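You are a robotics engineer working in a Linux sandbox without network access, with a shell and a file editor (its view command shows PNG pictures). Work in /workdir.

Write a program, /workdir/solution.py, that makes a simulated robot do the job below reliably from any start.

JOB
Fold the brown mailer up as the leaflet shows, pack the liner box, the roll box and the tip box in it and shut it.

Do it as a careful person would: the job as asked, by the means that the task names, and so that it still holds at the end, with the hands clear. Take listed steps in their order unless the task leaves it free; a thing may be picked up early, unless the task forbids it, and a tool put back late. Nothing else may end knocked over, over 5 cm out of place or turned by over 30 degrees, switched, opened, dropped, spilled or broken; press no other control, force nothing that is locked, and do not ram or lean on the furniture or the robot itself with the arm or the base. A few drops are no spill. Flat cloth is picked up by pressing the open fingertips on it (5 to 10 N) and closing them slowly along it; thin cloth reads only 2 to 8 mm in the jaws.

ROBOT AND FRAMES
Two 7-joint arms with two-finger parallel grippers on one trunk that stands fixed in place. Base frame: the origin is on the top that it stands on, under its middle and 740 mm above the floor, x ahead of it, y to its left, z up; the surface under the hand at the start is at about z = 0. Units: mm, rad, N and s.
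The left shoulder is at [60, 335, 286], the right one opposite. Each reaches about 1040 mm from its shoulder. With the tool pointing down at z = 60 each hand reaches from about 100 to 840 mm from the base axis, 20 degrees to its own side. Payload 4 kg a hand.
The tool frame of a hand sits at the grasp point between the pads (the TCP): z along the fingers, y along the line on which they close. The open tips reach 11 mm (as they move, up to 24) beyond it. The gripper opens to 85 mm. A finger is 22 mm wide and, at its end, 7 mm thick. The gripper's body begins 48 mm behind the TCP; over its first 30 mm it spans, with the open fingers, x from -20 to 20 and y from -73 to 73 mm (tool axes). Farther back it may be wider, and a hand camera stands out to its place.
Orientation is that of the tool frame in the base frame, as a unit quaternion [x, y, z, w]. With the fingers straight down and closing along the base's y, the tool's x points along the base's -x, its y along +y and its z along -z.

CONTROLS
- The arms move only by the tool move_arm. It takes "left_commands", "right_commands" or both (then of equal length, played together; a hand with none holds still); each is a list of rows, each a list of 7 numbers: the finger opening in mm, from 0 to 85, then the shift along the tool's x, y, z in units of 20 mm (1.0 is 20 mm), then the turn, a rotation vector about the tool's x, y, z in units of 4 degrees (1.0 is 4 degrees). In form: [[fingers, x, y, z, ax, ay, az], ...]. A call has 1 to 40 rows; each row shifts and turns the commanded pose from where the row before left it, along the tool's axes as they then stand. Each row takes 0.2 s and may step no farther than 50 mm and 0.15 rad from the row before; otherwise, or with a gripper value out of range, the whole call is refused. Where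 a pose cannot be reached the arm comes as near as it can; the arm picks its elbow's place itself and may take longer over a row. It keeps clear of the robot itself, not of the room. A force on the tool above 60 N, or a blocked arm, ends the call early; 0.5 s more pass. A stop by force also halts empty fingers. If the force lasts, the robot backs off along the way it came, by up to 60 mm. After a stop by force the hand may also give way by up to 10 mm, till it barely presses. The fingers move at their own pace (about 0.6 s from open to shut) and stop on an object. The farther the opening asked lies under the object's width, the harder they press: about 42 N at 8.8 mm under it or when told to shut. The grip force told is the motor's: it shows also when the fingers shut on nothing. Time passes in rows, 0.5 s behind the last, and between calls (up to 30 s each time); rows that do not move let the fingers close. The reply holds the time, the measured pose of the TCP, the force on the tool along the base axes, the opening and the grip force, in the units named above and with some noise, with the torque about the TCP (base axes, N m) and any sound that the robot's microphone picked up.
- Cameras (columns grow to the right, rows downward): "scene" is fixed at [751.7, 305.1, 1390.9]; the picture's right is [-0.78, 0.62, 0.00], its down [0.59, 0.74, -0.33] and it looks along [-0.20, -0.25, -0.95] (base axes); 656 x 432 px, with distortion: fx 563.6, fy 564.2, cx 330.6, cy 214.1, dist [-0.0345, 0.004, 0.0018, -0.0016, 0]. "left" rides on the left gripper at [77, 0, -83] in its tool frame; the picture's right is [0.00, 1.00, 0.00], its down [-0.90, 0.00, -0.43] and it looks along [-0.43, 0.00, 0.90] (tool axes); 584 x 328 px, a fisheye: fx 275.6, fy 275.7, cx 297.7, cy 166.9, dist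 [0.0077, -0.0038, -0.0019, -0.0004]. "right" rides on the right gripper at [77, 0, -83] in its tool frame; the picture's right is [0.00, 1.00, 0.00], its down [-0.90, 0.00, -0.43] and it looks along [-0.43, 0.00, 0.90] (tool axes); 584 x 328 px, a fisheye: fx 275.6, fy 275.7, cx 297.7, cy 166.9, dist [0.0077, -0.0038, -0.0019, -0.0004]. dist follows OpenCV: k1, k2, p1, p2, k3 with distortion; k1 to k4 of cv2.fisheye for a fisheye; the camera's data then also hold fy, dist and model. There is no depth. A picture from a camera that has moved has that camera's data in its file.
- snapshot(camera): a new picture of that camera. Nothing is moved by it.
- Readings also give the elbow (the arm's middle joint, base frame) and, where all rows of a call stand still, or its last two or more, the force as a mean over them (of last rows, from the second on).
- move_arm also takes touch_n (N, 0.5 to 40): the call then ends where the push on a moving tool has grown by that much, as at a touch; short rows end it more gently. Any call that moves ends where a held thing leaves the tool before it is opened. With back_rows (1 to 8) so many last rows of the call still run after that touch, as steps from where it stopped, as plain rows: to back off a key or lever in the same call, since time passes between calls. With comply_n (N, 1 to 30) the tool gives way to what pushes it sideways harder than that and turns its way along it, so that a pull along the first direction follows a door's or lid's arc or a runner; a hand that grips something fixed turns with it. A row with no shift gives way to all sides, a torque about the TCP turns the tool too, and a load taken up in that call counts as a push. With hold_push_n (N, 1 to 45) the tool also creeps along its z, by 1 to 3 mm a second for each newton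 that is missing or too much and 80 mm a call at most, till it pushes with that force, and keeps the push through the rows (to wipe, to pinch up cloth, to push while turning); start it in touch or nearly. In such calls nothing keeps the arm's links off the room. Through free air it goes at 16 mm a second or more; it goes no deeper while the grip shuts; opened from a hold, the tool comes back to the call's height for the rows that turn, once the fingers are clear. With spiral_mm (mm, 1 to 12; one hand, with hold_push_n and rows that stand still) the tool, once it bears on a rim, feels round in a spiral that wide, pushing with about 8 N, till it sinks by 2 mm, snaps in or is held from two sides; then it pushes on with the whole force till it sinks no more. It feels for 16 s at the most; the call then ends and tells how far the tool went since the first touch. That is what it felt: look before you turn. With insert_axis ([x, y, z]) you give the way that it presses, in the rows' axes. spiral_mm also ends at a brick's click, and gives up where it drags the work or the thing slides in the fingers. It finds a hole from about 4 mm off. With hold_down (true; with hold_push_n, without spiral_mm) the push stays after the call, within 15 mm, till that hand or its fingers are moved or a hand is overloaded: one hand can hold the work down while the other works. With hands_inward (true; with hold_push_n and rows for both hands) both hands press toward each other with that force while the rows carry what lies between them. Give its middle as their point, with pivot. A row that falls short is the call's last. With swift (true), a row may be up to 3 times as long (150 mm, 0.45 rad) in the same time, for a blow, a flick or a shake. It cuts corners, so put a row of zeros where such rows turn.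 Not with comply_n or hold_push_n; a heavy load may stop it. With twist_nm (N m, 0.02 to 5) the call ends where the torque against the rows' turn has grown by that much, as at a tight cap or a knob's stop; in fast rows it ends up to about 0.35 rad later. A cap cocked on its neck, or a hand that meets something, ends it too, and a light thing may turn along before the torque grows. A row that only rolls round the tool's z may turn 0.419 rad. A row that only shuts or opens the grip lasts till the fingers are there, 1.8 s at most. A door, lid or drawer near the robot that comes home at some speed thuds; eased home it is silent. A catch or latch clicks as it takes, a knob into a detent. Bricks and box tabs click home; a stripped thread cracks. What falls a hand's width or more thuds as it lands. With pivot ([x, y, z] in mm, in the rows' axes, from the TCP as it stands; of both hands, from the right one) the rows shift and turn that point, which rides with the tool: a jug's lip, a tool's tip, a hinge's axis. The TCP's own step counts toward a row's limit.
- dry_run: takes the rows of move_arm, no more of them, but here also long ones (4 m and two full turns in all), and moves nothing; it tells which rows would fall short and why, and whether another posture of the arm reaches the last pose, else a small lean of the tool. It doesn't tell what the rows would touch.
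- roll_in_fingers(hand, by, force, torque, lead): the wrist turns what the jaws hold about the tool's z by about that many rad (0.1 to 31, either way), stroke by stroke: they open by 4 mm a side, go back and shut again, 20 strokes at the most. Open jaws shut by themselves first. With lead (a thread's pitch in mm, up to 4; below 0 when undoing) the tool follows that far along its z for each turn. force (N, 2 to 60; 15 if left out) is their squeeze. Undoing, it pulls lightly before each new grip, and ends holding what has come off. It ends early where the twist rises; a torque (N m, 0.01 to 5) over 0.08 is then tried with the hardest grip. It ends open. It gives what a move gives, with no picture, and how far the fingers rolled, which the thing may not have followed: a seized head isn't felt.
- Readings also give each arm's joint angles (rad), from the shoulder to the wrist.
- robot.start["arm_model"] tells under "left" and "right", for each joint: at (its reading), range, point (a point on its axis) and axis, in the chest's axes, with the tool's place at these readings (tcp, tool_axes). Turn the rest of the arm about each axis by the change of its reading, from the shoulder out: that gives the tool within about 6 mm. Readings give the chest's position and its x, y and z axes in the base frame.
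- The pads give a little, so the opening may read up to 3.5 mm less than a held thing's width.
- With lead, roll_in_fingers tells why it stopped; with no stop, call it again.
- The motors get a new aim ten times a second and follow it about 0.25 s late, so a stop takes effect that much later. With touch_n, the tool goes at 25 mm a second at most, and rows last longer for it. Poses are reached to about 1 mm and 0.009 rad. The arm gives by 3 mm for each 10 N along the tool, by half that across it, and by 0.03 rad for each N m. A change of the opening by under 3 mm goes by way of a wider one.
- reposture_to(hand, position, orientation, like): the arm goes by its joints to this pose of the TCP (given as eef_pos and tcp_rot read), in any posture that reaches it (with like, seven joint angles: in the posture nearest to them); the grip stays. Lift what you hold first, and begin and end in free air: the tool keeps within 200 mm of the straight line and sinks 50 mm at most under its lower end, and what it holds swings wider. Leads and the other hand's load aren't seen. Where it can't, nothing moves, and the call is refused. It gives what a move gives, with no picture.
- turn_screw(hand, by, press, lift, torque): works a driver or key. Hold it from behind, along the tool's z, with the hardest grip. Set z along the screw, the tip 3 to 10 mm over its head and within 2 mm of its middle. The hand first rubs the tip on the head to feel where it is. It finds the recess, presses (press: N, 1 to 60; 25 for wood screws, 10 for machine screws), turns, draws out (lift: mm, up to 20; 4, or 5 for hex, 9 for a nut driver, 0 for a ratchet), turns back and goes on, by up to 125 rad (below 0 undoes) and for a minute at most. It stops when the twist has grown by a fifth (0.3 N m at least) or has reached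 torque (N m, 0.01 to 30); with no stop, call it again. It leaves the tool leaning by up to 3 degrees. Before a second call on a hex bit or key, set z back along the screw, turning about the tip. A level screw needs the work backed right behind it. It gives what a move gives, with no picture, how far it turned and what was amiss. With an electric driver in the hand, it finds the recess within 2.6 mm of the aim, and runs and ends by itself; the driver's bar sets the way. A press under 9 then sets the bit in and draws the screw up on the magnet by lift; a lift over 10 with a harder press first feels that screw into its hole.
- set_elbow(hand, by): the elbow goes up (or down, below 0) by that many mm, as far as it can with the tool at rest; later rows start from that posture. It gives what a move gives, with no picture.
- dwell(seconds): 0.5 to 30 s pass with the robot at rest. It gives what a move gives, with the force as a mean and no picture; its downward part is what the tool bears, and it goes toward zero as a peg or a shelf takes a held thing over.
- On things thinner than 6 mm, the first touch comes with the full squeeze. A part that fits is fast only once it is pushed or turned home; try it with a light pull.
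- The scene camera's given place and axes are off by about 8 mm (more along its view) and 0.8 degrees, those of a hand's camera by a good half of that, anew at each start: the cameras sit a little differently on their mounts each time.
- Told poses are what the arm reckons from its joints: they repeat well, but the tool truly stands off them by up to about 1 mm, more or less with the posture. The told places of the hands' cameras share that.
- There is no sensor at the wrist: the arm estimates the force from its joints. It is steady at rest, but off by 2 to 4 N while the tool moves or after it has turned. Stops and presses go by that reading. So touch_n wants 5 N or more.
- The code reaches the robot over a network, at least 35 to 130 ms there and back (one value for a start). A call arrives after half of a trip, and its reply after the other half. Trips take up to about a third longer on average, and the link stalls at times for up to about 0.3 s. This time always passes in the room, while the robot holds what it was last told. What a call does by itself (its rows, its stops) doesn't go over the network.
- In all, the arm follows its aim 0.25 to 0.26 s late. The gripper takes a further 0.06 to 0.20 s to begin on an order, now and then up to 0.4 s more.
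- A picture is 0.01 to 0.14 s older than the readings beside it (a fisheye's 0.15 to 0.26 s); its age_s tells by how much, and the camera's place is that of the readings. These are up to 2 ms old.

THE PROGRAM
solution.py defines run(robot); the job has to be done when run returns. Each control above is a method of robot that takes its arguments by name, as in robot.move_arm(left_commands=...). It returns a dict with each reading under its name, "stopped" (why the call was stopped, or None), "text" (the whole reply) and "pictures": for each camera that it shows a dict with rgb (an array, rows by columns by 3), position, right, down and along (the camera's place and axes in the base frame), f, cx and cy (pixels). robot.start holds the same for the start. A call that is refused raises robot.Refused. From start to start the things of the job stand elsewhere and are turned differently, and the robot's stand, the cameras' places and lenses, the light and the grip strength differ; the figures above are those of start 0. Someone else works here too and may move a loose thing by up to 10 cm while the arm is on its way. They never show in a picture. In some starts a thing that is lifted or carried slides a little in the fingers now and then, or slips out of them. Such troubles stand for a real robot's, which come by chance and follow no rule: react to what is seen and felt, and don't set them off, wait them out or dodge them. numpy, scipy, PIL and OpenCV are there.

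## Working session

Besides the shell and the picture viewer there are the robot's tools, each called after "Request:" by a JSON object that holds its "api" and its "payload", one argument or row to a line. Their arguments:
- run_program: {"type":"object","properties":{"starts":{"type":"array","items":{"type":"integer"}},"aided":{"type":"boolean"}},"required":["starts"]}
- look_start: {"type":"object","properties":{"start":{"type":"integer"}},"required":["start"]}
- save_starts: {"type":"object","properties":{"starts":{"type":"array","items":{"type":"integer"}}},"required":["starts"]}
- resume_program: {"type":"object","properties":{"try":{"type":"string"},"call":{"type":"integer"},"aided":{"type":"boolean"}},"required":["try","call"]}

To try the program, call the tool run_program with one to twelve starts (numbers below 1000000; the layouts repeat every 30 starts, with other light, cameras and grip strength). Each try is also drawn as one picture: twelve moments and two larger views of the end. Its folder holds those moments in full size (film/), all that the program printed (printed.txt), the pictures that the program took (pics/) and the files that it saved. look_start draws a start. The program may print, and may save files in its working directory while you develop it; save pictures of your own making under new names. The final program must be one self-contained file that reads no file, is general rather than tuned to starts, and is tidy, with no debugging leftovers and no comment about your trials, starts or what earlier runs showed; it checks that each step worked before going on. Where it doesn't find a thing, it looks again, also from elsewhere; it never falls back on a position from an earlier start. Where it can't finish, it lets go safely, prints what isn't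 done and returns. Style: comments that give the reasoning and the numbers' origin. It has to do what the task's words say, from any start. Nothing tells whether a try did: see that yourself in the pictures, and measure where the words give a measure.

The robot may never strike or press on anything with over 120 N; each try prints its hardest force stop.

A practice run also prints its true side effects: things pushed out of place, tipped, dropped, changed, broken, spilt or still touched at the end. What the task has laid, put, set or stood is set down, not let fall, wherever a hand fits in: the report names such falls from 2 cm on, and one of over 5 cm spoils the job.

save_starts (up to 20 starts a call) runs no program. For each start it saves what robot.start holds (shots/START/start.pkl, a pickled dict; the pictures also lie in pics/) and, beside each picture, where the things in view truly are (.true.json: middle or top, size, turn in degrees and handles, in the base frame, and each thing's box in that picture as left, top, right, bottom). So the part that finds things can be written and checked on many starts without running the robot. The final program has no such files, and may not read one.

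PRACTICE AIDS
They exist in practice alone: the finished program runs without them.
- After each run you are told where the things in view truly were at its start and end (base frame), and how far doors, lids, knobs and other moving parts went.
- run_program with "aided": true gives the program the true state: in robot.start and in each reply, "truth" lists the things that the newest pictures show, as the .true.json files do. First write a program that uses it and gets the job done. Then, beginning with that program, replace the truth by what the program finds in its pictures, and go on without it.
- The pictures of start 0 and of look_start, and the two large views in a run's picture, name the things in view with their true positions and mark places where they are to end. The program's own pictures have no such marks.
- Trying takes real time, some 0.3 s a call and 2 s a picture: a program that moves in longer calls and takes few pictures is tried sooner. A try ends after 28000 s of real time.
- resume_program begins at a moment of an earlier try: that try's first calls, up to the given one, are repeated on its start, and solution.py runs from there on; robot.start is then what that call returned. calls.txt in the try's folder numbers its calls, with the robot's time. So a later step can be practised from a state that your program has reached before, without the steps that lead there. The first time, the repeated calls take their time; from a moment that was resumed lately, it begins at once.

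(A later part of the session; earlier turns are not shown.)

```bash
cd /workdir; cat > lib0.py <<'E'
import numpy as np, cv2, json
from scipy.spatial.transform import Rotation as Rot
def unit(v): v=np.asarray(v,float); return v/np.linalg.norm(v)
def frame(z,x):
    z=unit(z); x=np.asarray(x,float); x=unit(x-z*(x@z)); return np.column_stack([x,np.cross(z,x),z])
class Rig:
    def __init__(s,robot):
        s.r=robot; s.last=robot.start
        s.p={h:np.array(robot.start[h+'_eef_pos']) for h in('left','right')}
        s.R={h:Rot.from_quat(robot.start[h+'_tcp_rot']).as_matrix() for h in('left','right')}
        s.g={h:min(85,robot.start[h+'_finger_gap']) for h in('left','right')}
    def rows(s,h,p,R,g,step=40,ang=0.13,n=None):
        p0,R0=s.p[h],s.R[h]
        rv=Rot.from_matrix(R0.T@R).as_rotvec()
        n=n or max(1,int(np.ceil(max(np.linalg.norm(p-p0)/step,np.linalg.norm(rv)/ang))))
        out=[];Rc=R0
        for i in range(n):
            out.append([g,*(Rc.T@(p-p0)/n/20),*(np.degrees(rv/n)/4)])
            Rc=Rc@Rot.from_rotvec(rv/n).as_matrix()
        return [[float(a) for a in r] for r in out]
    def go(s,h,p,R=None,g=None,step=40,**kw):
        p=np.asarray(p,float); R=s.R[h] if R is None else R; g=s.g[h] if g is None else g
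        rows=s.rows(h,p,R,g,step)
        for i in range(0,len(rows),40):
            s.last=s.r.move_arm(**{h+'_commands':rows[i:i+40]},**kw)
        s.p[h]=p;s.R[h]=R;s.g[h]=g
        L=s.last
        if L['stopped']:
            s.p[h]=np.array(L[h+'_eef_pos']); s.R[h]=Rot.from_quat(L[h+'_tcp_rot']).as_matrix()
        print(h,np.round(p,1),L[h+'_eef_pos'],L[h+'_contact_force'],L[h+'_finger_gap'],L['stopped'],list(L['pictures']) if 'pictures' in L else None)
        return L
E
cat > solution.py <<'E'
import sys; sys.path.insert(0,'/workdir')
exec(open('/workdir/lib0.py').read())
def run(robot):
    import time,os
    print(os.getcwd(), [m for m in dir(robot) if not m.startswith('_')])
    print(robot.start.get('truth'))
    g=Rig(robot)
    c=np.array([616,-482,133.]); a=np.radians(163); u=np.array([np.cos(a),np.sin(a),0]); n=np.array([np.sin(a),-np.cos(a),0])
    N=unit(n*0.85+[0,0,0.5])
    def camgo(h,cp,look,up):
        look=unit(look); right=unit(np.cross(look,up)); down=np.cross(look,right)
        Rc=np.column_stack([right,down,look]); Rt=np.array([[0,1,0],[-.9026,0,-.4305],[-.4305,0,.9026]]).T
        R=Rc@Rt.T
        return g.go(h,cp-R@[77,0,-83],R)
    g.go('left',[400,350,300])
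    for du,dz,d in[(0,0,290),(110,40,190),(-110,40,190),(110,-40,190),(-110,-40,190),(0,0,190)]:
        up=np.cross(u,N); up*=np.sign(up[2])
        t=c+n*20+u*du+up*dz
        L=camgo('right',t+unit(N+[0,0,.3])*d+[0,0,0],-unit(N+[0,0,.3]),[0,0,-1])
        t0=time.time(); S=robot.snapshot(camera='right'); print(time.time()-t0)
    print(L['text']); print(S['text'])
E
```

```text
(no output)
```

Request:
{"api": "run_program", "payload": {
  "starts": [0],
  "aided": true
}}

```text
start 0: the program ran to its end; ended at 18 s after 13 calls; force stops 0; side effects: none; picture: runs/003_start0/film.png
truly, at the start (base frame, mm): brown mailer middle [446.0, -82.0, 2.0], turned 127.0 degrees; liner box middle [195.0, 149.0, 8.0], turned 158.0 degrees; brown mailer inside top [443.0, -85.0, 3.0], turned 127.0 degrees; roll box middle [295.0, 279.0, 8.0], turned 147.0 degrees; tip box middle [786.0, -224.0, 8.0], turned -128.0 degrees; brown mailer left back ear middle [445.0, -235.0, 2.0], turned to 0.0 degrees (shut 90.0, open 0.0); brown mailer left wall top middle [551.0, -220.0, 2.0], turned to 0.0 degrees (shut 90.0, open 0.0); brown mailer left outer wall middle [527.0, -189.0, 2.0], turned to -0.0 degrees (shut 90.0, open 0.0); brown mailer left inner wall middle [574.0, -250.0, 2.0], turned to 0.0 degrees (shut 90.0, open 0.0); brown mailer right front ear middle [446.0, 71.0, 2.0], turned to -0.0 degrees (shut 90.0, open 0.0); brown mailer left lid wing middle [366.0, -286.0, 2.0], turned to 0.0 degrees (shut 90.0, open 0.0); brown mailer right wall top middle [341.0, 55.0, 2.0], turned to 0.0 degrees (shut 90.0, open 0.0); brown mailer right inner wall middle [318.0, 85.0, 2.0], turned to 0.0 degrees (shut 90.0, open 0.0); brown mailer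 right outer wall middle [365.0, 24.0, 2.0], turned to -0.0 degrees (shut 90.0, open 0.0); leaflet middle [616.0, -482.0, 133.0], turned 163.0 degrees; brown mailer back wall middle [371.0, -140.0, 2.0], turned to -0.0 degrees (shut 90.0, open 0.0)
truly, at the end (base frame, mm): brown mailer middle [446.0, -82.0, 2.0], turned 127.0 degrees; liner box middle [195.0, 149.0, 8.0], turned 158.0 degrees; brown mailer inside top [443.0, -85.0, 3.0], turned 127.0 degrees; roll box middle [295.0, 279.0, 8.0], turned 147.0 degrees; tip box middle [786.0, -224.0, 8.0], turned -128.0 degrees; leaflet middle [616.0, -482.0, 133.0], turned 163.0 degrees; brown mailer left inner wall middle [574.0, -250.0, 2.0], turned to 0.0 degrees (shut 90.0, open 0.0); brown mailer left wall top middle [551.0, -220.0, 2.0], turned to 0.0 degrees (shut 90.0, open 0.0); brown mailer left outer wall middle [527.0, -189.0, 2.0], turned to -0.0 degrees (shut 90.0, open 0.0); brown mailer left back ear middle [445.0, -235.0, 2.0], turned to 0.0 degrees (shut 90.0, open 0.0); brown mailer left lid wing middle [366.0, -286.0, 2.0], turned to 0.0 degrees (shut 90.0, open 0.0); brown mailer left front ear middle [593.0, -122.0, 2.0], turned to -0.0 degrees (shut 90.0, open 0.0); brown mailer right inner wall middle [318.0, 85.0, 2.0], turned to 0.0 degrees (shut 90.0, open 0.0); brown mailer right front ear middle [446.0, 71.0, 2.0], turned to -0.0 degrees (shut 90.0, open 0.0); brown mailer right wall top middle [341.0, 55.0, 2.0], turned to 0.0 degrees (shut 90.0, open 0.0); brown mailer back wall middle [371.0, -140.0, 2.0], turned to -0.0 degrees (shut 90.0, open 0.0)
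truly, parts that move: brown mailer left back ear turns from 90 (shut) to 0 (open) degrees: 0 at the start, 0 to 0 on the way, 0 at the end; brown mailer left wall top turns from 90 (shut) to 0 (open) degrees: 0 at the start, 0 to 0 on the way, 0 at the end; brown mailer left outer wall turns from 90 (shut) to 0 (open) degrees: -0 at the start, -0 to -0 on the way, -0 at the end; brown mailer left inner wall turns from 90 (shut) to 0 (open) degrees: 0 at the start, 0 to 0 on the way, 0 at the end; brown mailer right front ear turns from 90 (shut) to 0 (open) degrees: -0 at the start, -0 to -0 on the way, -0 at the end; brown mailer left lid wing turns from 90 (shut) to 0 (open) degrees: 0 at the start, 0 to 0 on the way, 0 at the end; brown mailer right wall top turns from 90 (shut) to 0 (open) degrees: 0 at the start, 0 to 0 on the way, 0 at the end; brown mailer right inner wall turns from 90 (shut) to 0 (open) degrees: 0 at the start, 0 to 0 on the way, 0 at the end
 [[373.0, -315.0, 2.0]], 'moves': 'turns', 'axis': [-0.8, -0.61, 0.0], 'pivot': [351.0, -264.0, 2.0], 'now': 0.0, 'shut_open': [90.0, 0.0]}, {'name': 'brown mailer right wall top', 'centre': [341.0, 55.0, 2.0], 'moves': 'turns', 'axis': [0.8, 0.61, 0.0], 'pivot': [343.0, 52.0, 2.0], 'now': 0.0, 'shut_open': [90.0, 0.0]}, {'name': 'brown mailer right inner wall', 'centre': [318.0, 85.0, 2.0], 'handles': [[301.0, 107.0, 2.0]], 'moves': 'turns', 'axis': [0.8, 0.61, 0.0], 'pivot': [339.0, 58.0, 2.0], 'now': 0.0, 'shut_open': [90.0, 0.0]}, {'name': 'brown mailer right outer wall', 'centre': [365.0, 24.0, 2.0], 'moves': 'turns', 'axis': [0.8, 0.61, 0.0], 'pivot': [386.0, -4.0, 2.0], 'now': -0.0, 'shut_open': [90.0, 0.0]}, {'name': 'leaflet', 'centre': [616.0, -482.0, 133.0], 'size': [420.0, 193.0, 265.0], 'yaw':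 163.0, 'tilt': 0, 'foot_top_z': [0.0, 265.0]}, {'name': 'brown mailer back wall', 'centre': [371.0, -140.0, 2.0], 'moves': 'turns', 'axis': [-0.61, 0.8, 0.0], 'pivot': [399.0, -118.0, 2.0], 'now': -0.0, 'shut_open': [90.0, 0.0]}]
left [400. 350. 300.] [400.0, 349.8, 300.1] [1.0, -1.4, -0.5] 85.1 None []
right [ 653.9 -357.9  282. ] [654.0, -357.5, 282.6] [3.0, -0.8, 1.1] 85.1 None []
2.8277857303619385
right [ 521.5 -415.   248.1] [522.0, -414.5, 247.7] [2.2, -2.0, 1.5] 85.1 None []
1.5046310424804688
right [ 731.9 -479.3  248.1] [718.1, -474.5, 247.6] [3.4, -2.2, 1.3] 85.1 None []
1.3247551918029785
right [ 533.3 -376.2  179.2] [519.7, -371.7, 178.0] [3.0, -1.9, 0.8] 85.1 None []
1.827268362045288
right [ 743.7 -440.5  179.2] [730.3, -436.1, 180.0] [2.5, -2.2, 0.9] 85.1 None []
1.4019811153411865
right [ 632.6 -427.7  213.7] [619.1, -423.4, 212.7] [2.9, -0.9, 0.8] 85.1 None []
1.826174020767212
t: 18.0
left_eef_pos: [400.2, 349.5, 300.1]
left_tcp_rot: [0.0, 1.0, 0.0, 0.0]
left_contact_force: [0.8, 0.8, -0.2]
left_moment: [-0.07, 0.07, 0.05]
left_finger_gap: 85.1
left_grip_force: 0.0
left_joint angles: [-0.782, 0.168, -0.834, 1.761, 0.129, 1.271, 3.058]
left_elbow: [100.9, 381.0, 702.1]
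right_eef_pos: [619.1, -423.4, 212.7]
right_tcp_rot: [0.789, 0.586, -0.147, 0.11]
right_contact_force: [2.9, -0.9, 0.8]
right_moment: [0.07, 0.24, 0.18]
right_finger_gap: 85.1
right_grip_force: 0.1
right_joint angles: [-0.227, 0.827, -0.559, 1.086, 0.724, 1.539, 0.956]
right_elbow: [358.0, -405.1, 573.1]
right joints allow a turn about the tool's z of: [5.061, -2.269]
chest position: [0.1, -0.1, 285.6]
chest axes: [[1.0, 0.0, 0.0], [0.0, 1.0, 0.0], [0.0, 0.0, 1.0]]
taken
```

```bash
cd /workdir; ls -R runs/003_start0; cat runs/003_start0/calls.txt | cut -c1-300; head -c 600 runs/003_start0/printed.txt; python3 -c "
import cv2,glob,numpy as np
f=sorted(glob.glob('runs/003_start0/pics/*right.png'));print(f)
ims=[cv2.imread(x)[::-1,::-1] for x in f[-6:]]
cv2.imwrite('v/a.png',np.vstack([np.hstack(ims[i:i+2]) for i in (0,2,4)]))
"
```

```text
runs/003_start0:
calls.txt
film
film.png
pics
printed.txt
solution.py

runs/003_start0/film:
00_0s.png
01_0s.png
02_6s.png
03_6s.png
04_6s.png
05_13s.png
06_13s.png
07_18s.png
08_18s.png
09_18s.png
10_18s.png
11_18s.png

runs/003_start0/pics:
000_left.json
000_left.png
000_right.json
000_right.png
000_scene.json
000_scene.png
004_right.json
004_right.png
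006_right.json
006_right.png
008_right.json
008_right.png
011_right.json
011_right.png
013_right.json
013_right.png
016_right.json
016_right.png
1 2.0 s move_arm
2 5.5 s move_arm
3 5.6 s snapshot
4 7.8 s move_arm
5 7.8 s snapshot
6 10.3 s move_arm
7 10.4 s snapshot
8 13.0 s move_arm
9 13.0 s snapshot
10 15.8 s move_arm
11 15.8 s snapshot
12 18.0 s move_arm
13 18.1 s snapshot
/workdir/runs/003_start0 ['Refused', 'start']
[{'name': 'brown mailer', 'centre': [446.0, -82.0, 2.0], 'size': [196.0, 118.0, 3.0], 'yaw': 127.0, 'tilt': 0, 'foot_top_z': [0.0, 3.0]}, {'name': 'liner box', 'centre': [195.0, 149.0, 8.0], 'size': [110.0, 40.0, 16.0], 'yaw': 158.0, 'tilt': 0, 'foot_top_z': [0.0, 16.0]}, {'name': 'brown mailer inside', 'top': [443.0, -85.0, 3.0], 'size': [152.0, 91.0], 'yaw': 127.0}, {'name': 'roll box', 'centre': [295.0, 279.0, 8.0], 'size': [85.0, 44.0, 16.0], 'yaw': 147.0, 'tilt': 0, 'foot_top_z': [0.0, 16.0]}, {'name': 'tip box', 'centre': [786.0, -224.0, 8.0]['runs/003_start0/pics/000_right.png', 'runs/003_start0/pics/004_right.png', 'runs/003_start0/pics/006_right.png', 'runs/003_start0/pics/008_right.png', 'runs/003_start0/pics/011_right.png', 'runs/003_start0/pics/013_right.png', 'runs/003_start0/pics/016_right.png']
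```

View /workdir/v/a.png

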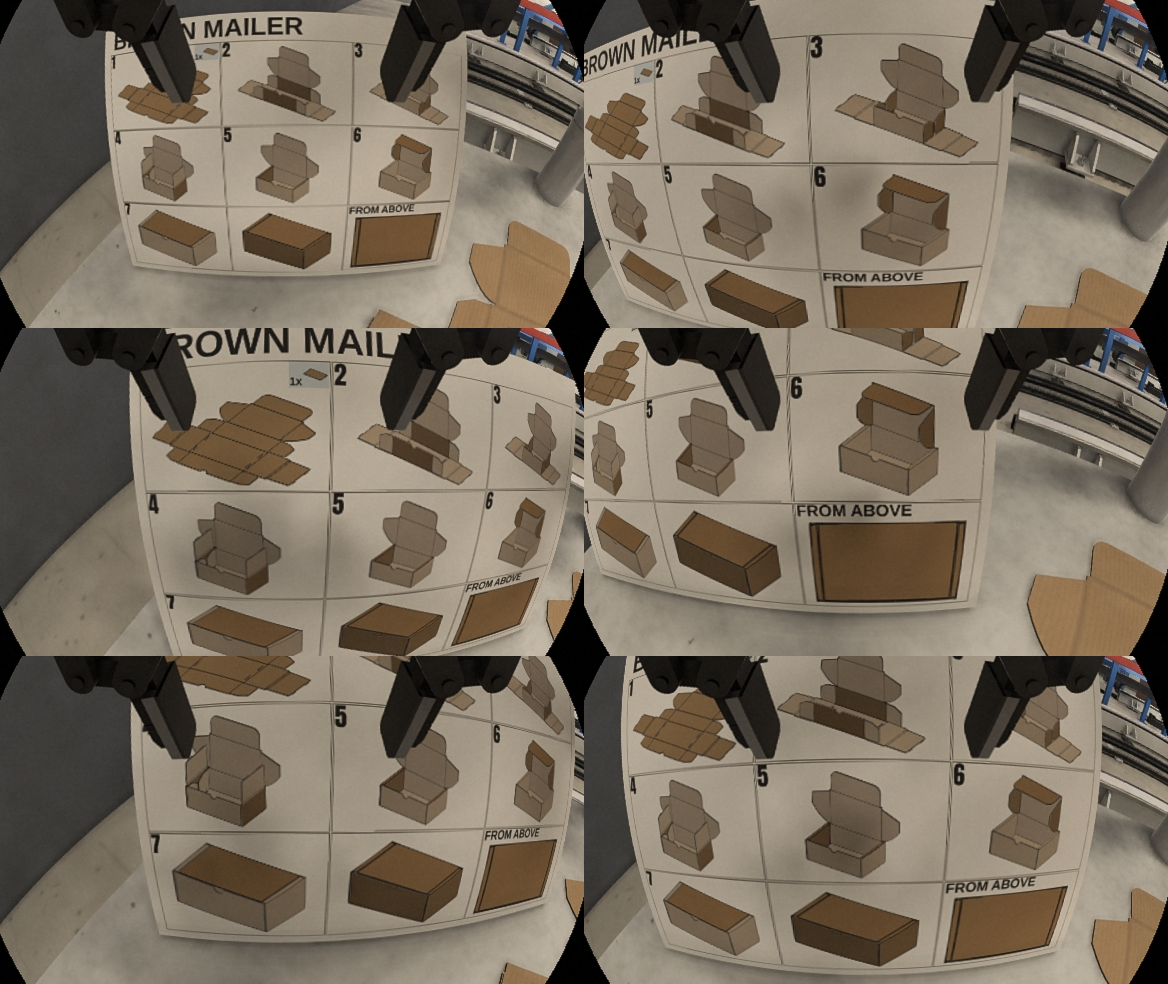

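```bash
cd /workdir; python3 -c "import mujoco" ; pip list 2>/dev/null | head -50; cat >> lib0.py <<'E'
RT=np.array([[0,1,0],[-.9026,0,-.4305],[-.4305,0,.9026]]).T
def camgo(g,h,cp,look,up):
    look=unit(look); right=unit(np.cross(look,up)); down=np.cross(look,right)
    R=np.column_stack([right,down,look])@RT.T
    return g.go(h,np.asarray(cp)-R@[77,0,-83],R)
E
cat > solution.py <<'E'
exec(open('/workdir/lib0.py').read())
def run(robot):
    g=Rig(robot)
    c=np.array([446,-82,0.]); a=np.radians(127); X=np.array([np.cos(a),np.sin(a),0]); Y=np.array([-np.sin(a),np.cos(a),0])
    g.go('left',[400,400,300])
    for x,y,z in[(0,80,420),(0,0,200),(0,200,200),(-170,0,200),(-120,-90,180),(-120,180,180),(0,-90,170),(-85,0,150),(0,270,180)]:
        camgo(g,'right',c+X*x+Y*y+[15,0,z],[0,0,-1],[-1,0,0])
        robot.snapshot(camera='right')
    # gripper seen from the other hand
    g.go('right',[450,-100,250],frame([0,0,-1],[0,1,0]))
    camgo(g,'left',[450,150,290],[0,-1,0],[0,0,1])
    for gap in(85,40,0):
        g.go('right',[450,-100,250],None,gap); robot.dwell(seconds=1)
        robot.snapshot(camera='left')
    g.go('right',[450,-100,250],frame([0,0,-1],[-1,0,0]))
    robot.snapshot(camera='left')
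E
```

```text
(no output)
```

Request:
{"api": "run_program", "payload": {
  "starts": [0],
  "aided": true
}}

```text
start 0: the program ran to its end; ended at 41 s after 32 calls; force stops 0; side effects: none; picture: runs/004_start0/film.png
truly, at the start (base frame, mm): brown mailer middle [446.0, -82.0, 2.0], turned 127.0 degrees; liner box middle [195.0, 149.0, 8.0], turned 158.0 degrees; brown mailer inside top [443.0, -85.0, 3.0], turned 127.0 degrees; roll box middle [295.0, 279.0, 8.0], turned 147.0 degrees; tip box middle [786.0, -224.0, 8.0], turned -128.0 degrees; brown mailer left back ear middle [445.0, -235.0, 2.0], turned to 0.0 degrees (shut 90.0, open 0.0); brown mailer left wall top middle [551.0, -220.0, 2.0], turned to 0.0 degrees (shut 90.0, open 0.0); brown mailer left outer wall middle [527.0, -189.0, 2.0], turned to -0.0 degrees (shut 90.0, open 0.0); brown mailer left inner wall middle [574.0, -250.0, 2.0], turned to 0.0 degrees (shut 90.0, open 0.0); brown mailer right front ear middle [446.0, 71.0, 2.0], turned to -0.0 degrees (shut 90.0, open 0.0); brown mailer left lid wing middle [366.0, -286.0, 2.0], turned to 0.0 degrees (shut 90.0, open 0.0); brown mailer right wall top middle [341.0, 55.0, 2.0], turned to 0.0 degrees (shut 90.0, open 0.0); brown mailer right inner wall middle [318.0, 85.0, 2.0], turned to 0.0 degrees (shut 90.0, open 0.0); brown mailer right outer wall middle [365.0, 24.0, 2.0], turned to -0.0 degrees (shut 90.0, open 0.0); leaflet middle [616.0, -482.0, 133.0], turned 163.0 degrees; brown mailer back wall middle [371.0, -140.0, 2.0], turned to -0.0 degrees (shut 90.0, open 0.0)
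truly, at the end (base frame, mm): brown mailer middle [446.0, -82.0, 2.0], turned 127.0 degrees; liner box middle [195.0, 149.0, 8.0], turned 158.0 degrees; brown mailer inside top [443.0, -85.0, 3.0], turned 127.0 degrees; roll box middle [295.0, 279.0, 8.0], turned 147.0 degrees; tip box middle [786.0, -224.0, 8.0], turned -128.0 degrees; brown mailer right front ear middle [446.0, 71.0, 2.0], turned to -0.0 degrees (shut 90.0, open 0.0); brown mailer back wall middle [371.0, -140.0, 2.0], turned to -0.0 degrees (shut 90.0, open 0.0); brown mailer right outer wall middle [365.0, 24.0, 2.0], turned to -0.0 degrees (shut 90.0, open 0.0); brown mailer front wall middle [521.0, -25.0, 2.0], turned to 0.0 degrees (shut 90.0, open 0.0); brown mailer left outer wall middle [527.0, -189.0, 2.0], turned to -0.0 degrees (shut 90.0, open 0.0); brown mailer right wall top middle [341.0, 55.0, 2.0], turned to 0.0 degrees (shut 90.0, open 0.0); brown mailer left back ear middle [445.0, -235.0, 2.0], turned to 0.0 degrees (shut 90.0, open 0.0); brown mailer left front ear middle [593.0, -122.0, 2.0], turned to -0.0 degrees (shut 90.0, open 0.0); brown mailer right inner wall middle [318.0, 85.0, 2.0], turned to 0.0 degrees (shut 90.0, open 0.0); brown mailer left wall top middle [551.0, -220.0, 2.0], turned to 0.0 degrees (shut 90.0, open 0.0); brown mailer right back ear middle [298.0, -42.0, 2.0], turned to 0.0 degrees (shut 90.0, open 0.0)
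truly, parts that move: brown mailer left back ear turns from 90 (shut) to 0 (open) degrees: 0 at the start, 0 to 0 on the way, 0 at the end; brown mailer left wall top turns from 90 (shut) to 0 (open) degrees: 0 at the start, 0 to 0 on the way, 0 at the end; brown mailer left outer wall turns from 90 (shut) to 0 (open) degrees: -0 at the start, -0 to -0 on the way, -0 at the end; brown mailer left inner wall turns from 90 (shut) to 0 (open) degrees: 0 at the start, 0 to 0 on the way, 0 at the end; brown mailer right front ear turns from 90 (shut) to 0 (open) degrees: -0 at the start, -0 to -0 on the way, -0 at the end; brown mailer left lid wing turns from 90 (shut) to 0 (open) degrees: 0 at the start, 0 to 0 on the way, 0 at the end; brown mailer right wall top turns from 90 (shut) to 0 (open) degrees: 0 at the start, 0 to 0 on the way, 0 at the end; brown mailer right inner wall turns from 90 (shut) to 0 (open) degrees: 0 at the start, 0 to 0 on the way, 0 at the end
left [400. 400. 300.] [400.1, 400.0, 300.5] [0.6, -1.3, -0.8] 85.1 None []
right [ 430.9 -130.1  311.9] [430.5, -130.0, 312.5] [0.2, -0.3, 0.2] 85.1 None []
right [494.8 -82.   91.9] [494.5, -82.3, 92.0] [-0.3, 0.2, 0.5] 85.1 None []
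right [ 335.  -202.4   91.9] [334.4, -203.6, 91.8] [-0.2, 0.0, -0.8] 85.1 None []
right [ 597.1 -217.8   91.9] [596.9, -217.9, 91.3] [0.0, -0.1, -0.5] 85.1 None []
right [ 638.9 -123.7   71.9] [634.0, -132.8, 73.0] [-0.5, -0.5, -1.0] 85.1 None []
right [ 423.2 -286.2   71.9] [418.7, -294.4, 70.2] [-0.1, 0.3, -0.9] 85.1 None []
right [566.6 -27.8  61.9] [562.2, -38.2, 62.1] [1.7, 0.4, -0.8] 85.1 None []
right [ 545.9 -149.9   41.9] [540.8, -158.8, 41.6] [-0.4, -0.3, -0.7] 85.1 None []
right [ 279.1 -244.5   71.9] [274.3, -253.8, 69.8] [0.1, 1.0, -1.1] 85.1 None []
right [ 450. -100.  250.] [444.5, -109.2, 250.0] [1.5, 0.2, 0.7] 85.1 None []
left [450.   41.9 256.2] [450.1, 42.2, 255.8] [0.2, 2.7, -4.4] 85.1 None []
right [ 450. -100.  250.] [443.6, -109.4, 248.9] [0.8, 1.4, 0.6] 85.1 None []
right [ 450. -100.  250.] [443.6, -109.4, 248.9] [1.0, 1.4, 0.6] 40.3 None []
right [ 450. -100.  250.] [443.6, -109.4, 248.9] [1.1, 1.2, 0.6] 0.0 None []
right [ 450. -100.  250.] [443.3, -109.4, 248.9] [-0.6, -1.5, -2.3] 0.0 None []
```

```bash
cd /workdir; cat > vis.py <<'E'
import numpy as np, cv2, json, glob
def load(f):
    d=json.load(open(f[:-4]+'.json')); d['rgb']=cv2.imread(f)[:,:,::-1]; return d
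def project(c,P):
    P=np.asarray(P,float); A=np.array([c['right'],c['down'],c['along']]); q=(P-np.array(c['position']))@A.T
    k=c['dist']
    if c['model']=='fisheye':
        r=np.hypot(q[...,0],q[...,1])+1e-9; t=np.arctan2(r,q[...,2]); t2=t*t
        s=t*(1+t2*(k[0]+t2*(k[1]+t2*(k[2]+t2*k[3]))))/r
        x,y=q[...,0]*s,q[...,1]*s
    else:
        a,b=q[...,0]/q[...,2],q[...,1]/q[...,2]; r2=a*a+b*b; s=1+r2*(k[0]+r2*(k[1]+r2*k[4]))
        x=a*s+2*k[2]*a*b+k[3]*(r2+2*a*a); y=b*s+k[2]*(r2+2*b*b)+2*k[3]*a*b
    return np.stack([c['cx']+c['f']*x,c['cy']+c['fy']*y],-1)
def ortho(c,o,X,Y,xr,yr,res):
    xs=np.arange(xr[0],xr[1],res); ys=np.arange(yr[1],yr[0],-res)
    P=o+xs[None,:,None]*X+ys[:,None,None]*Y
    uv=project(c,P).astype(np.float32)
    return cv2.remap(np.ascontiguousarray(c['rgb']),uv[...,0],uv[...,1],cv2.INTER_CUBIC)
def grid(im,xr,yr,res,st=10):
    im=im.copy(); ov=im.copy()
    for x in range(int(np.ceil(xr[0]/st)*st),xr[1],st):
        u=int(round((x-xr[0])/res)); cv2.line(ov,(u,0),(u,im.shape[0]),(0,255,255) if x%50==0 else (255,255,255),1)
    for y in range(int(np.ceil(yr[0]/st)*st),yr[1],st):
        v=int(round((yr[1]-y)/res)); cv2.line(ov,(0,v),(im.shape[1],v),(0,255,255) if y%50==0 else (255,255,255),1)
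    im=cv2.addWeighted(im,.8,ov,.2,0)
    for x in range(int(np.ceil(xr[0]/50)*50),xr[1],50): cv2.putText(im,str(x),(int((x-xr[0])/res),12),0,.45,(255,255,0),1)
    for y in range(int(np.ceil(yr[0]/50)*50),yr[1],50): cv2.putText(im,str(y),(0,int((yr[1]-y)/res)),0,.45,(255,255,0),1)
    return im
E
python3 -c "
from vis import *
f=sorted(glob.glob('runs/004_start0/pics/*right.png'))[1:]
c=np.array([446,-82,3.]); a=np.radians(127.3); X=np.array([np.cos(a),np.sin(a),0]); Y=np.array([-np.sin(a),np.cos(a),0])
xr,yr=(-270,270),(-150,330)
cv2.imwrite('v/a.png',grid(ortho(load(f[0]),c,X,Y,xr,yr,.5),xr,yr,.5)[:,:,::-1])
o=[]
for i,(xr,yr) in [(3,((-260,-60),(-75,75))),(4,((-180,20),(-145,5))),(5,((-180,20),(110,260))),(8,((-120,80),(180,330)))]:
    o.append(grid(ortho(load(f[i]),c,X,Y,xr,yr,.3333),xr,yr,.3333)[:450,:600,::-1])
cv2.imwrite('v/b.png',np.vstack([np.hstack(o[:2]),np.hstack(o[2:])]))
f=sorted(glob.glob('runs/004_start0/pics/*left.png'))[1:]
ims=[cv2.imread(x) for x in f]
cv2.imwrite('v/c.png',np.vstack([np.hstack(ims[:2]),np.hstack(ims[2:])]))
"
```

```text
(no output)
```

View /workdir/v/a.png

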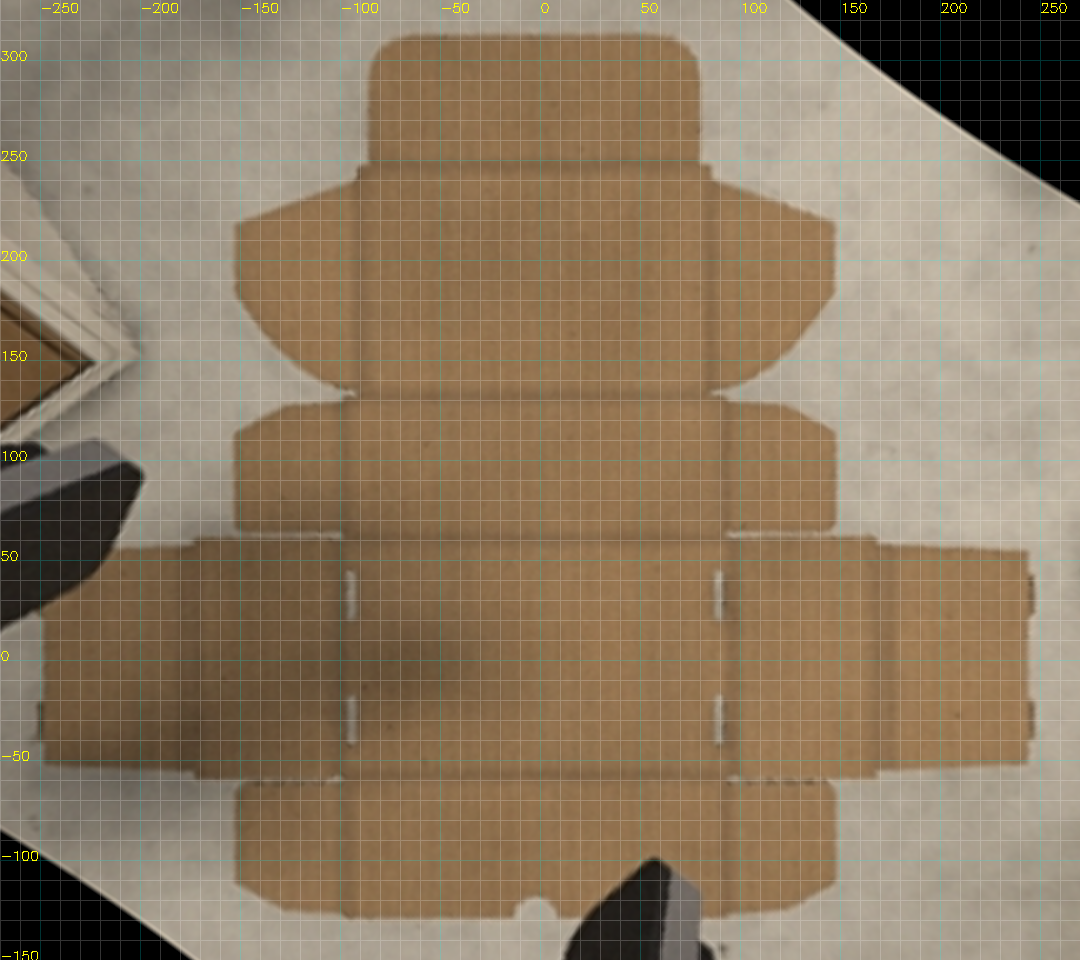

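View /workdir/v/b.png

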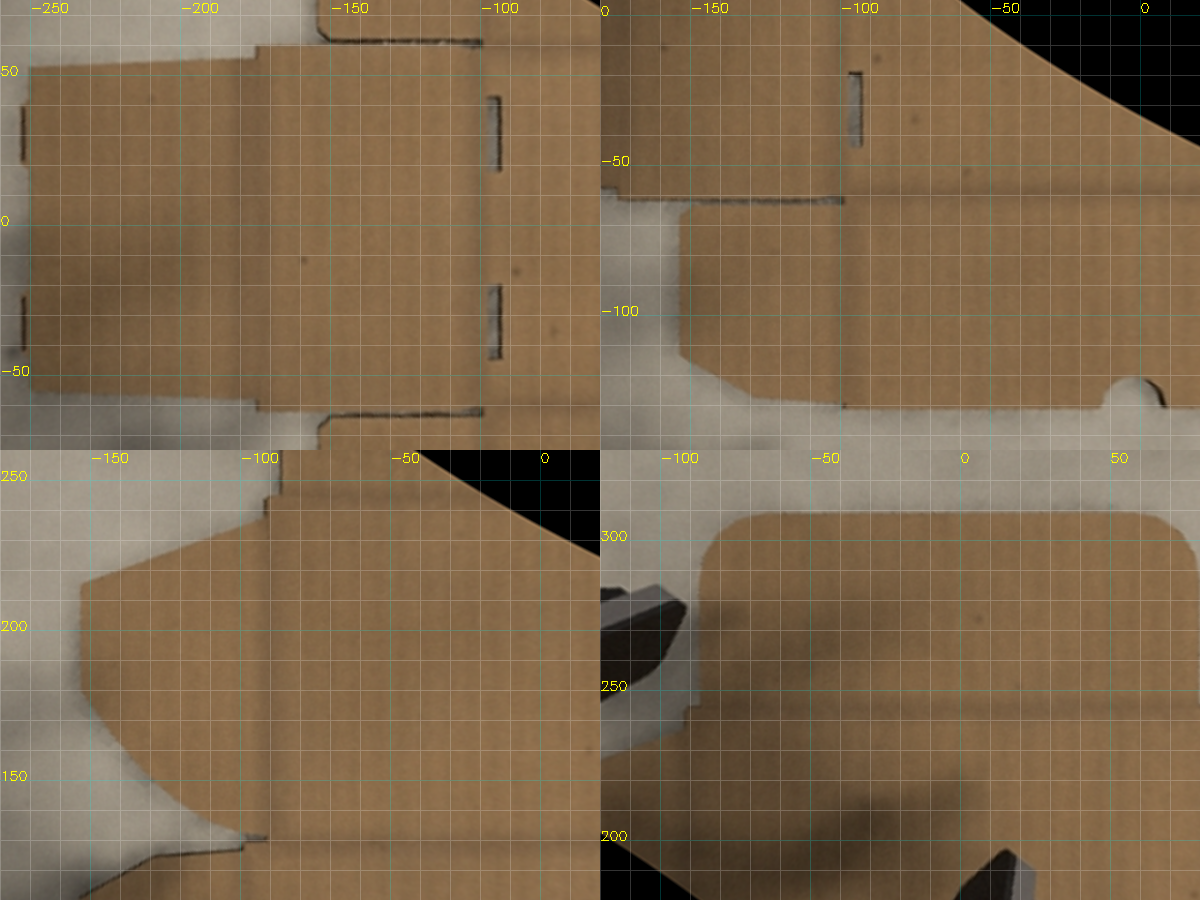

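View /workdir/v/c.png

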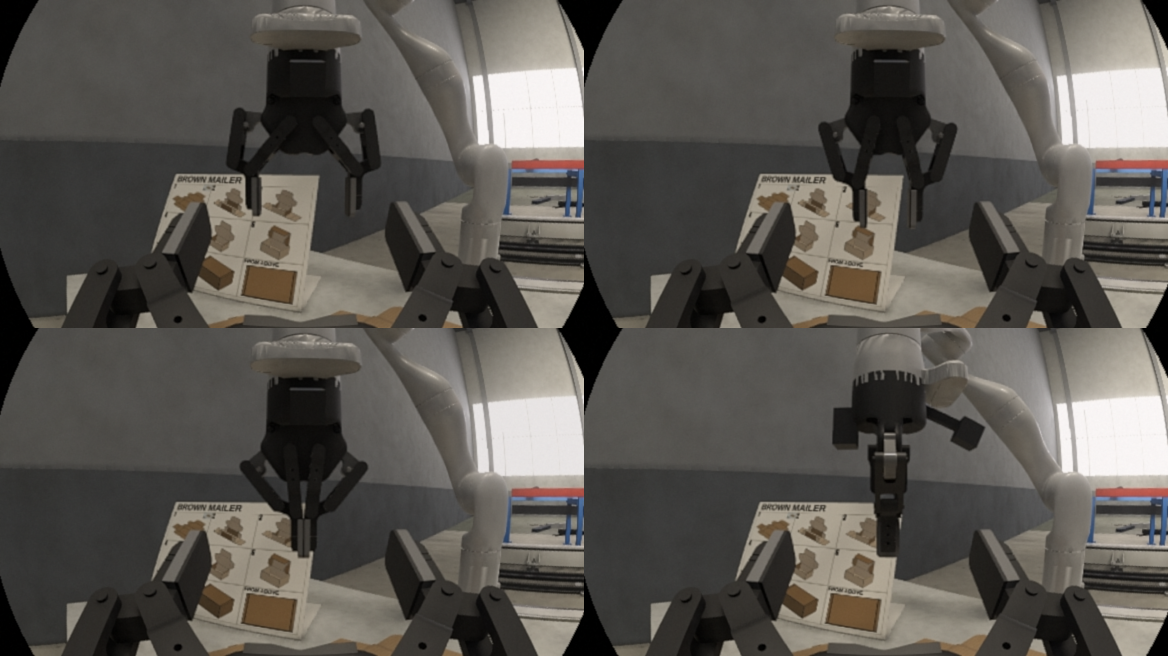

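```bash
cd /workdir; python3 -c "
from vis import *
f=sorted(glob.glob('runs/004_start0/pics/*left.png'))[1:]
o=[]
for i in (0,1,2,3):
    xr,yr=(-110,110),(-40,200)
    o.append(grid(np.clip(ortho(load(f[i]),np.array([443.5,-109.4,249]),np.array([1.,0,0]),np.array([0,0,1.]),xr,yr,.5)*1.7,0,255).astype(np.uint8),xr,yr,.5)[:,:,::-1])
cv2.imwrite('v/c.png',np.vstack([np.hstack(o[:2]),np.hstack(o[2:])]))
o=[]
for i in range(30):
    xr,yr=(-800,600),(-150,1000)
    im=ortho(load(f'shots/{i}/pics/000_scene.png'),np.zeros(3),np.array([0,-1.,0]),np.array([1.,0,0]),(-600,800),yr,5)
    im=np.clip(im*(130/np.median(im[100:180,80:200])),0,255).astype(np.uint8)
    cv2.putText(im,str(i),(3,15),0,.6,(255,255,0),2)
    cv2.drawMarker(im,(120,120),(255,0,0),0,8)
    o.append(im[:,:,::-1])
cv2.imwrite('v/a.png',np.vstack([np.hstack(o[i:i+5]) for i in range(0,30,5)]))
"
```

```text
(no output)
```

View /workdir/v/c.png

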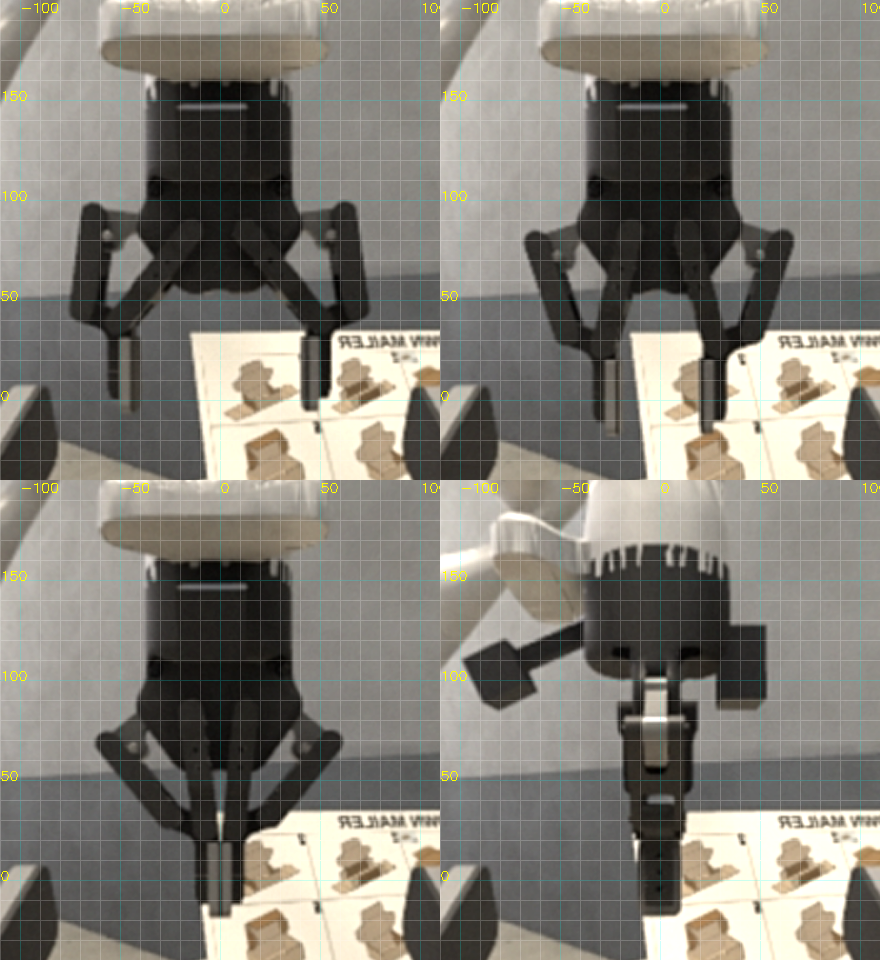

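View /workdir/v/a.png

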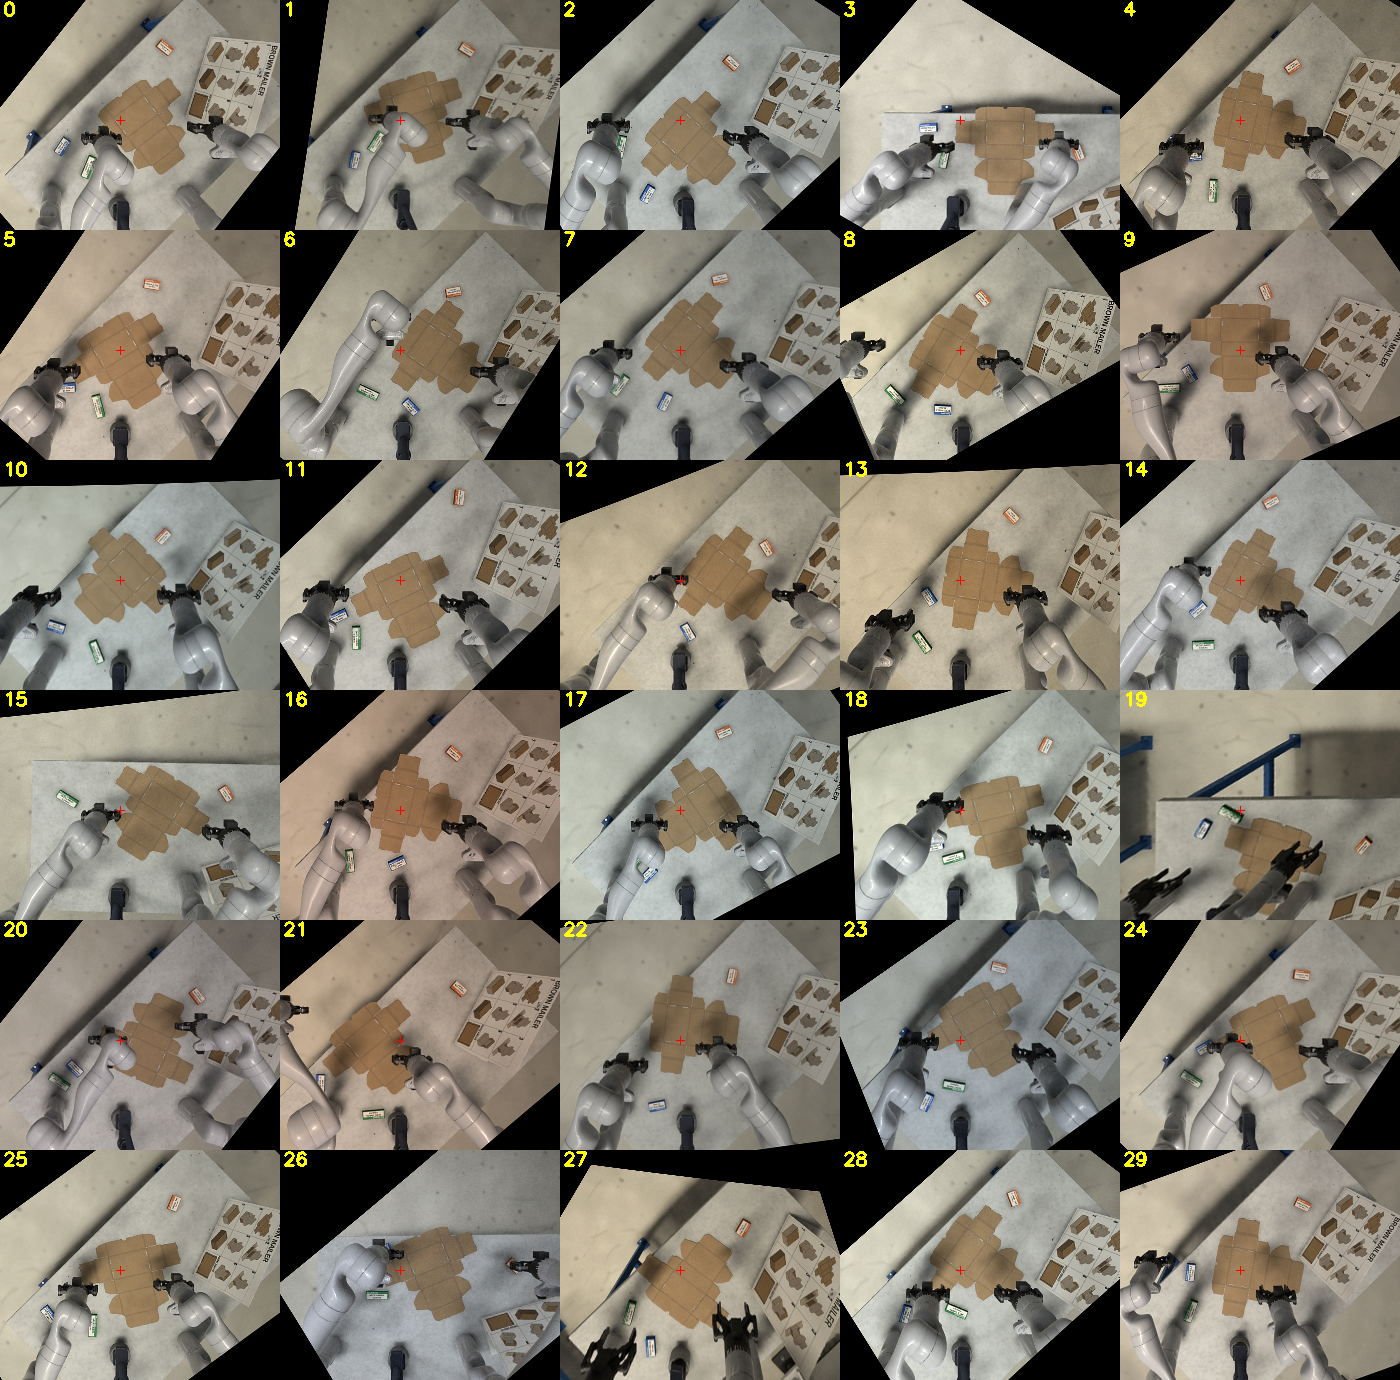

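```bash
cd /workdir; cat > lib0.py <<'E'
import numpy as np, cv2, json, time
from scipy.spatial.transform import Rotation as Rot
np.set_printoptions(precision=1,suppress=True,linewidth=200)
H=('left','right')
def unit(v): v=np.asarray(v,float); return v/np.linalg.norm(v)
def frame(z,x):
    z=unit(z); x=np.asarray(x,float); x=unit(x-z*(x@z)); return np.column_stack([x,np.cross(z,x),z])
def rot(axis,deg): return Rot.from_rotvec(unit(axis)*np.radians(deg)).as_matrix()
def Rx(d): return rot([1,0,0],d)
def Ry(d): return rot([0,1,0],d)
def Rz(d): return rot([0,0,1],d)
def V(*a): return np.array(a,float)
def sind(a): return np.sin(np.radians(a))
def cosd(a): return np.cos(np.radians(a))
def down(xdeg): return frame([0,0,-1],[cosd(xdeg),sind(xdeg),0])
def tipz(g):
    return float(np.interp(g,[0,10,20,30,40,50,60,70,80,85],[24.2,24.1,23.6,22.8,21.7,20.1,18.1,15.6,12.5,10.8]))
class Rig:
    """poses in work frame (o,W)"""
    def __init__(s,robot):
        s.r=robot; s.last=robot.start; s.o=np.zeros(3); s.W=np.eye(3); s.p={}; s.R={}; s.g={}; s.n=0
        for h in H: s.sync(h); s.g[h]=min(85,max(0,robot.start[h+'_finger_gap']))
    def sync(s,h):
        s.p[h]=np.array(s.last[h+'_eef_pos']); s.R[h]=Rot.from_quat(s.last[h+'_tcp_rot']).as_matrix()
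    def setframe(s,o,yaw): s.o=V(o[0],o[1],0); s.W=Rz(yaw)
    def cmd(s,h): return s.W.T@(s.p[h]-s.o), s.W.T@s.R[h], s.g[h]
    def meas(s,h): return s.W.T@(np.array(s.last[h+'_eef_pos'])-s.o), s.W.T@Rot.from_quat(s.last[h+'_tcp_rot']).as_matrix()
    def force(s,h): return s.W.T@np.array(s.last[h+'_contact_force'])
    def play(s,step=40,ang=0.13,quiet=False,**kw):
        paths={h:kw.pop(h) for h in H if h in kw}
        n=max(len(v) for v in paths.values()); rows={h:[] for h in paths}
        for i in range(n):
            seg={};m=1
            for h,v in paths.items():
                p,R,g=v[min(i,len(v)-1)]; p=s.o+s.W@p; R=s.W@R
                rv=Rot.from_matrix(s.R[h].T@R).as_rotvec(); seg[h]=(p,R,g,rv)
                m=max(m,int(np.ceil(max(np.linalg.norm(p-s.p[h])/step,np.linalg.norm(rv)/ang))))
            for h,(p,R,g,rv) in seg.items():
                Rc=s.R[h]
                for k in range(m):
                    gg=s.g[h]+(g-s.g[h])*(k+1)/m
                    rows[h].append([float(a) for a in [gg,*(Rc.T@(p-s.p[h])/m/20),*(np.degrees(rv/m)/4)]])
                    Rc=Rc@Rot.from_rotvec(rv/m).as_matrix()
                s.p[h],s.R[h],s.g[h]=p,R,g
        N=len(rows[h])
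        for i in range(0,N,40):
            s.last=s.r.move_arm(**{h+'_commands':r[i:i+40] for h,r in rows.items()},**kw); s.n+=1
            extra=[l for l in s.last['text'].split('\n') if not l.startswith(('t:','left_','right_','chest','left joints','right joints'))]
            if extra and not quiet: print('   TEXT',extra)
            if s.last['stopped']: break
        for h in paths:
            p,R=s.meas(h); pc,Rc,g=s.cmd(h)
            if not quiet: print(f'#{s.n} {h[0]} cmd',pc,'err',p-pc,'rot',np.degrees(Rot.from_matrix(R@Rc.T).as_rotvec()),'F',s.force(h),'gap',s.last[h+'_finger_gap'],s.last[h+'_grip_force'],s.last['stopped'] or '')
            if s.last['stopped'] or 'hold_push_n' in kw: s.sync(h)
        return s.last
    def snap(s,cam='scene'):
        s.last=s.r.snapshot(camera=cam); s.n+=1; return s.last
    def dwell(s,t=.5):
        s.last=s.r.dwell(seconds=t); s.n+=1; return s.last
    def truth(s,cam='scene'):
        if cam: s.snap(cam)
        T={t['name'].replace('brown mailer','M').strip():t for t in s.last.get('truth',[])}
        o=''
        if 'M' in T: m=T['M']; o=f"M {s.W.T@(np.array(m['centre'])-s.o)} yaw {m['yaw']} tilt {m['tilt']} "
        print(f'#{s.n} TRUTH',o,', '.join(f"{''.join(w[0] for w in n.split()[1:]).upper() if len(n.split())>2 else n[2:]} {t['now']:.0f}" for n,t in sorted(T.items()) if 'now' in t))
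        return T
def at(P,R,g=0,off=(0,0,0)):
    """TCP pose that puts the tip point (+off in tool axes) at P"""
    return (np.asarray(P,float)-R@(V(0,0,tipz(g))+off),R,g)
E
cat > solution.py <<'E'
exec(open('/workdir/lib0.py').read())
def run(robot):
    g=Rig(robot); g.setframe((446,-82),127.3)
    # base x is at -127 deg in the mailer frame; tool x default at 53 deg
    RL=down(0); RR=down(90)
    g.play(left=[at((60,10,150),RL)],right=[at((-40,-145,150),RR)])
    RLt=Ry(25)@RL
    g.play(left=[at((60,10,15),RLt)],right=[at((-40,-145,10),RR)])
    g.truth(None)
    for z in (6,4,2,1,0,-1,-2):
        g.play(right=[at((-40,-145,z),RR)]*3)
    g.play(right=[at((-40,-145,5),RR)]*3)
    for z in (10,8,6,4,3):
        g.play(left=[at((60,10,z),RLt)]*3)
    g.truth()
    g.play(right=[at((-40,-145,0.5),RR)]*3)
    for y in (-133,-131,-130,-129,-128):
        g.play(right=[at((-40,y,0.5),RR,0,(11,0,0))]*3)
    for a in (3,6,10,15,20,30,45,60,75,90):
        g.play(right=[at((-40,-59-69*cosd(a),0.5+69*sind(a)),RR,0,(11,0,0))]*3,step=5)
        g.truth()
E
```

```text
(no output)
```

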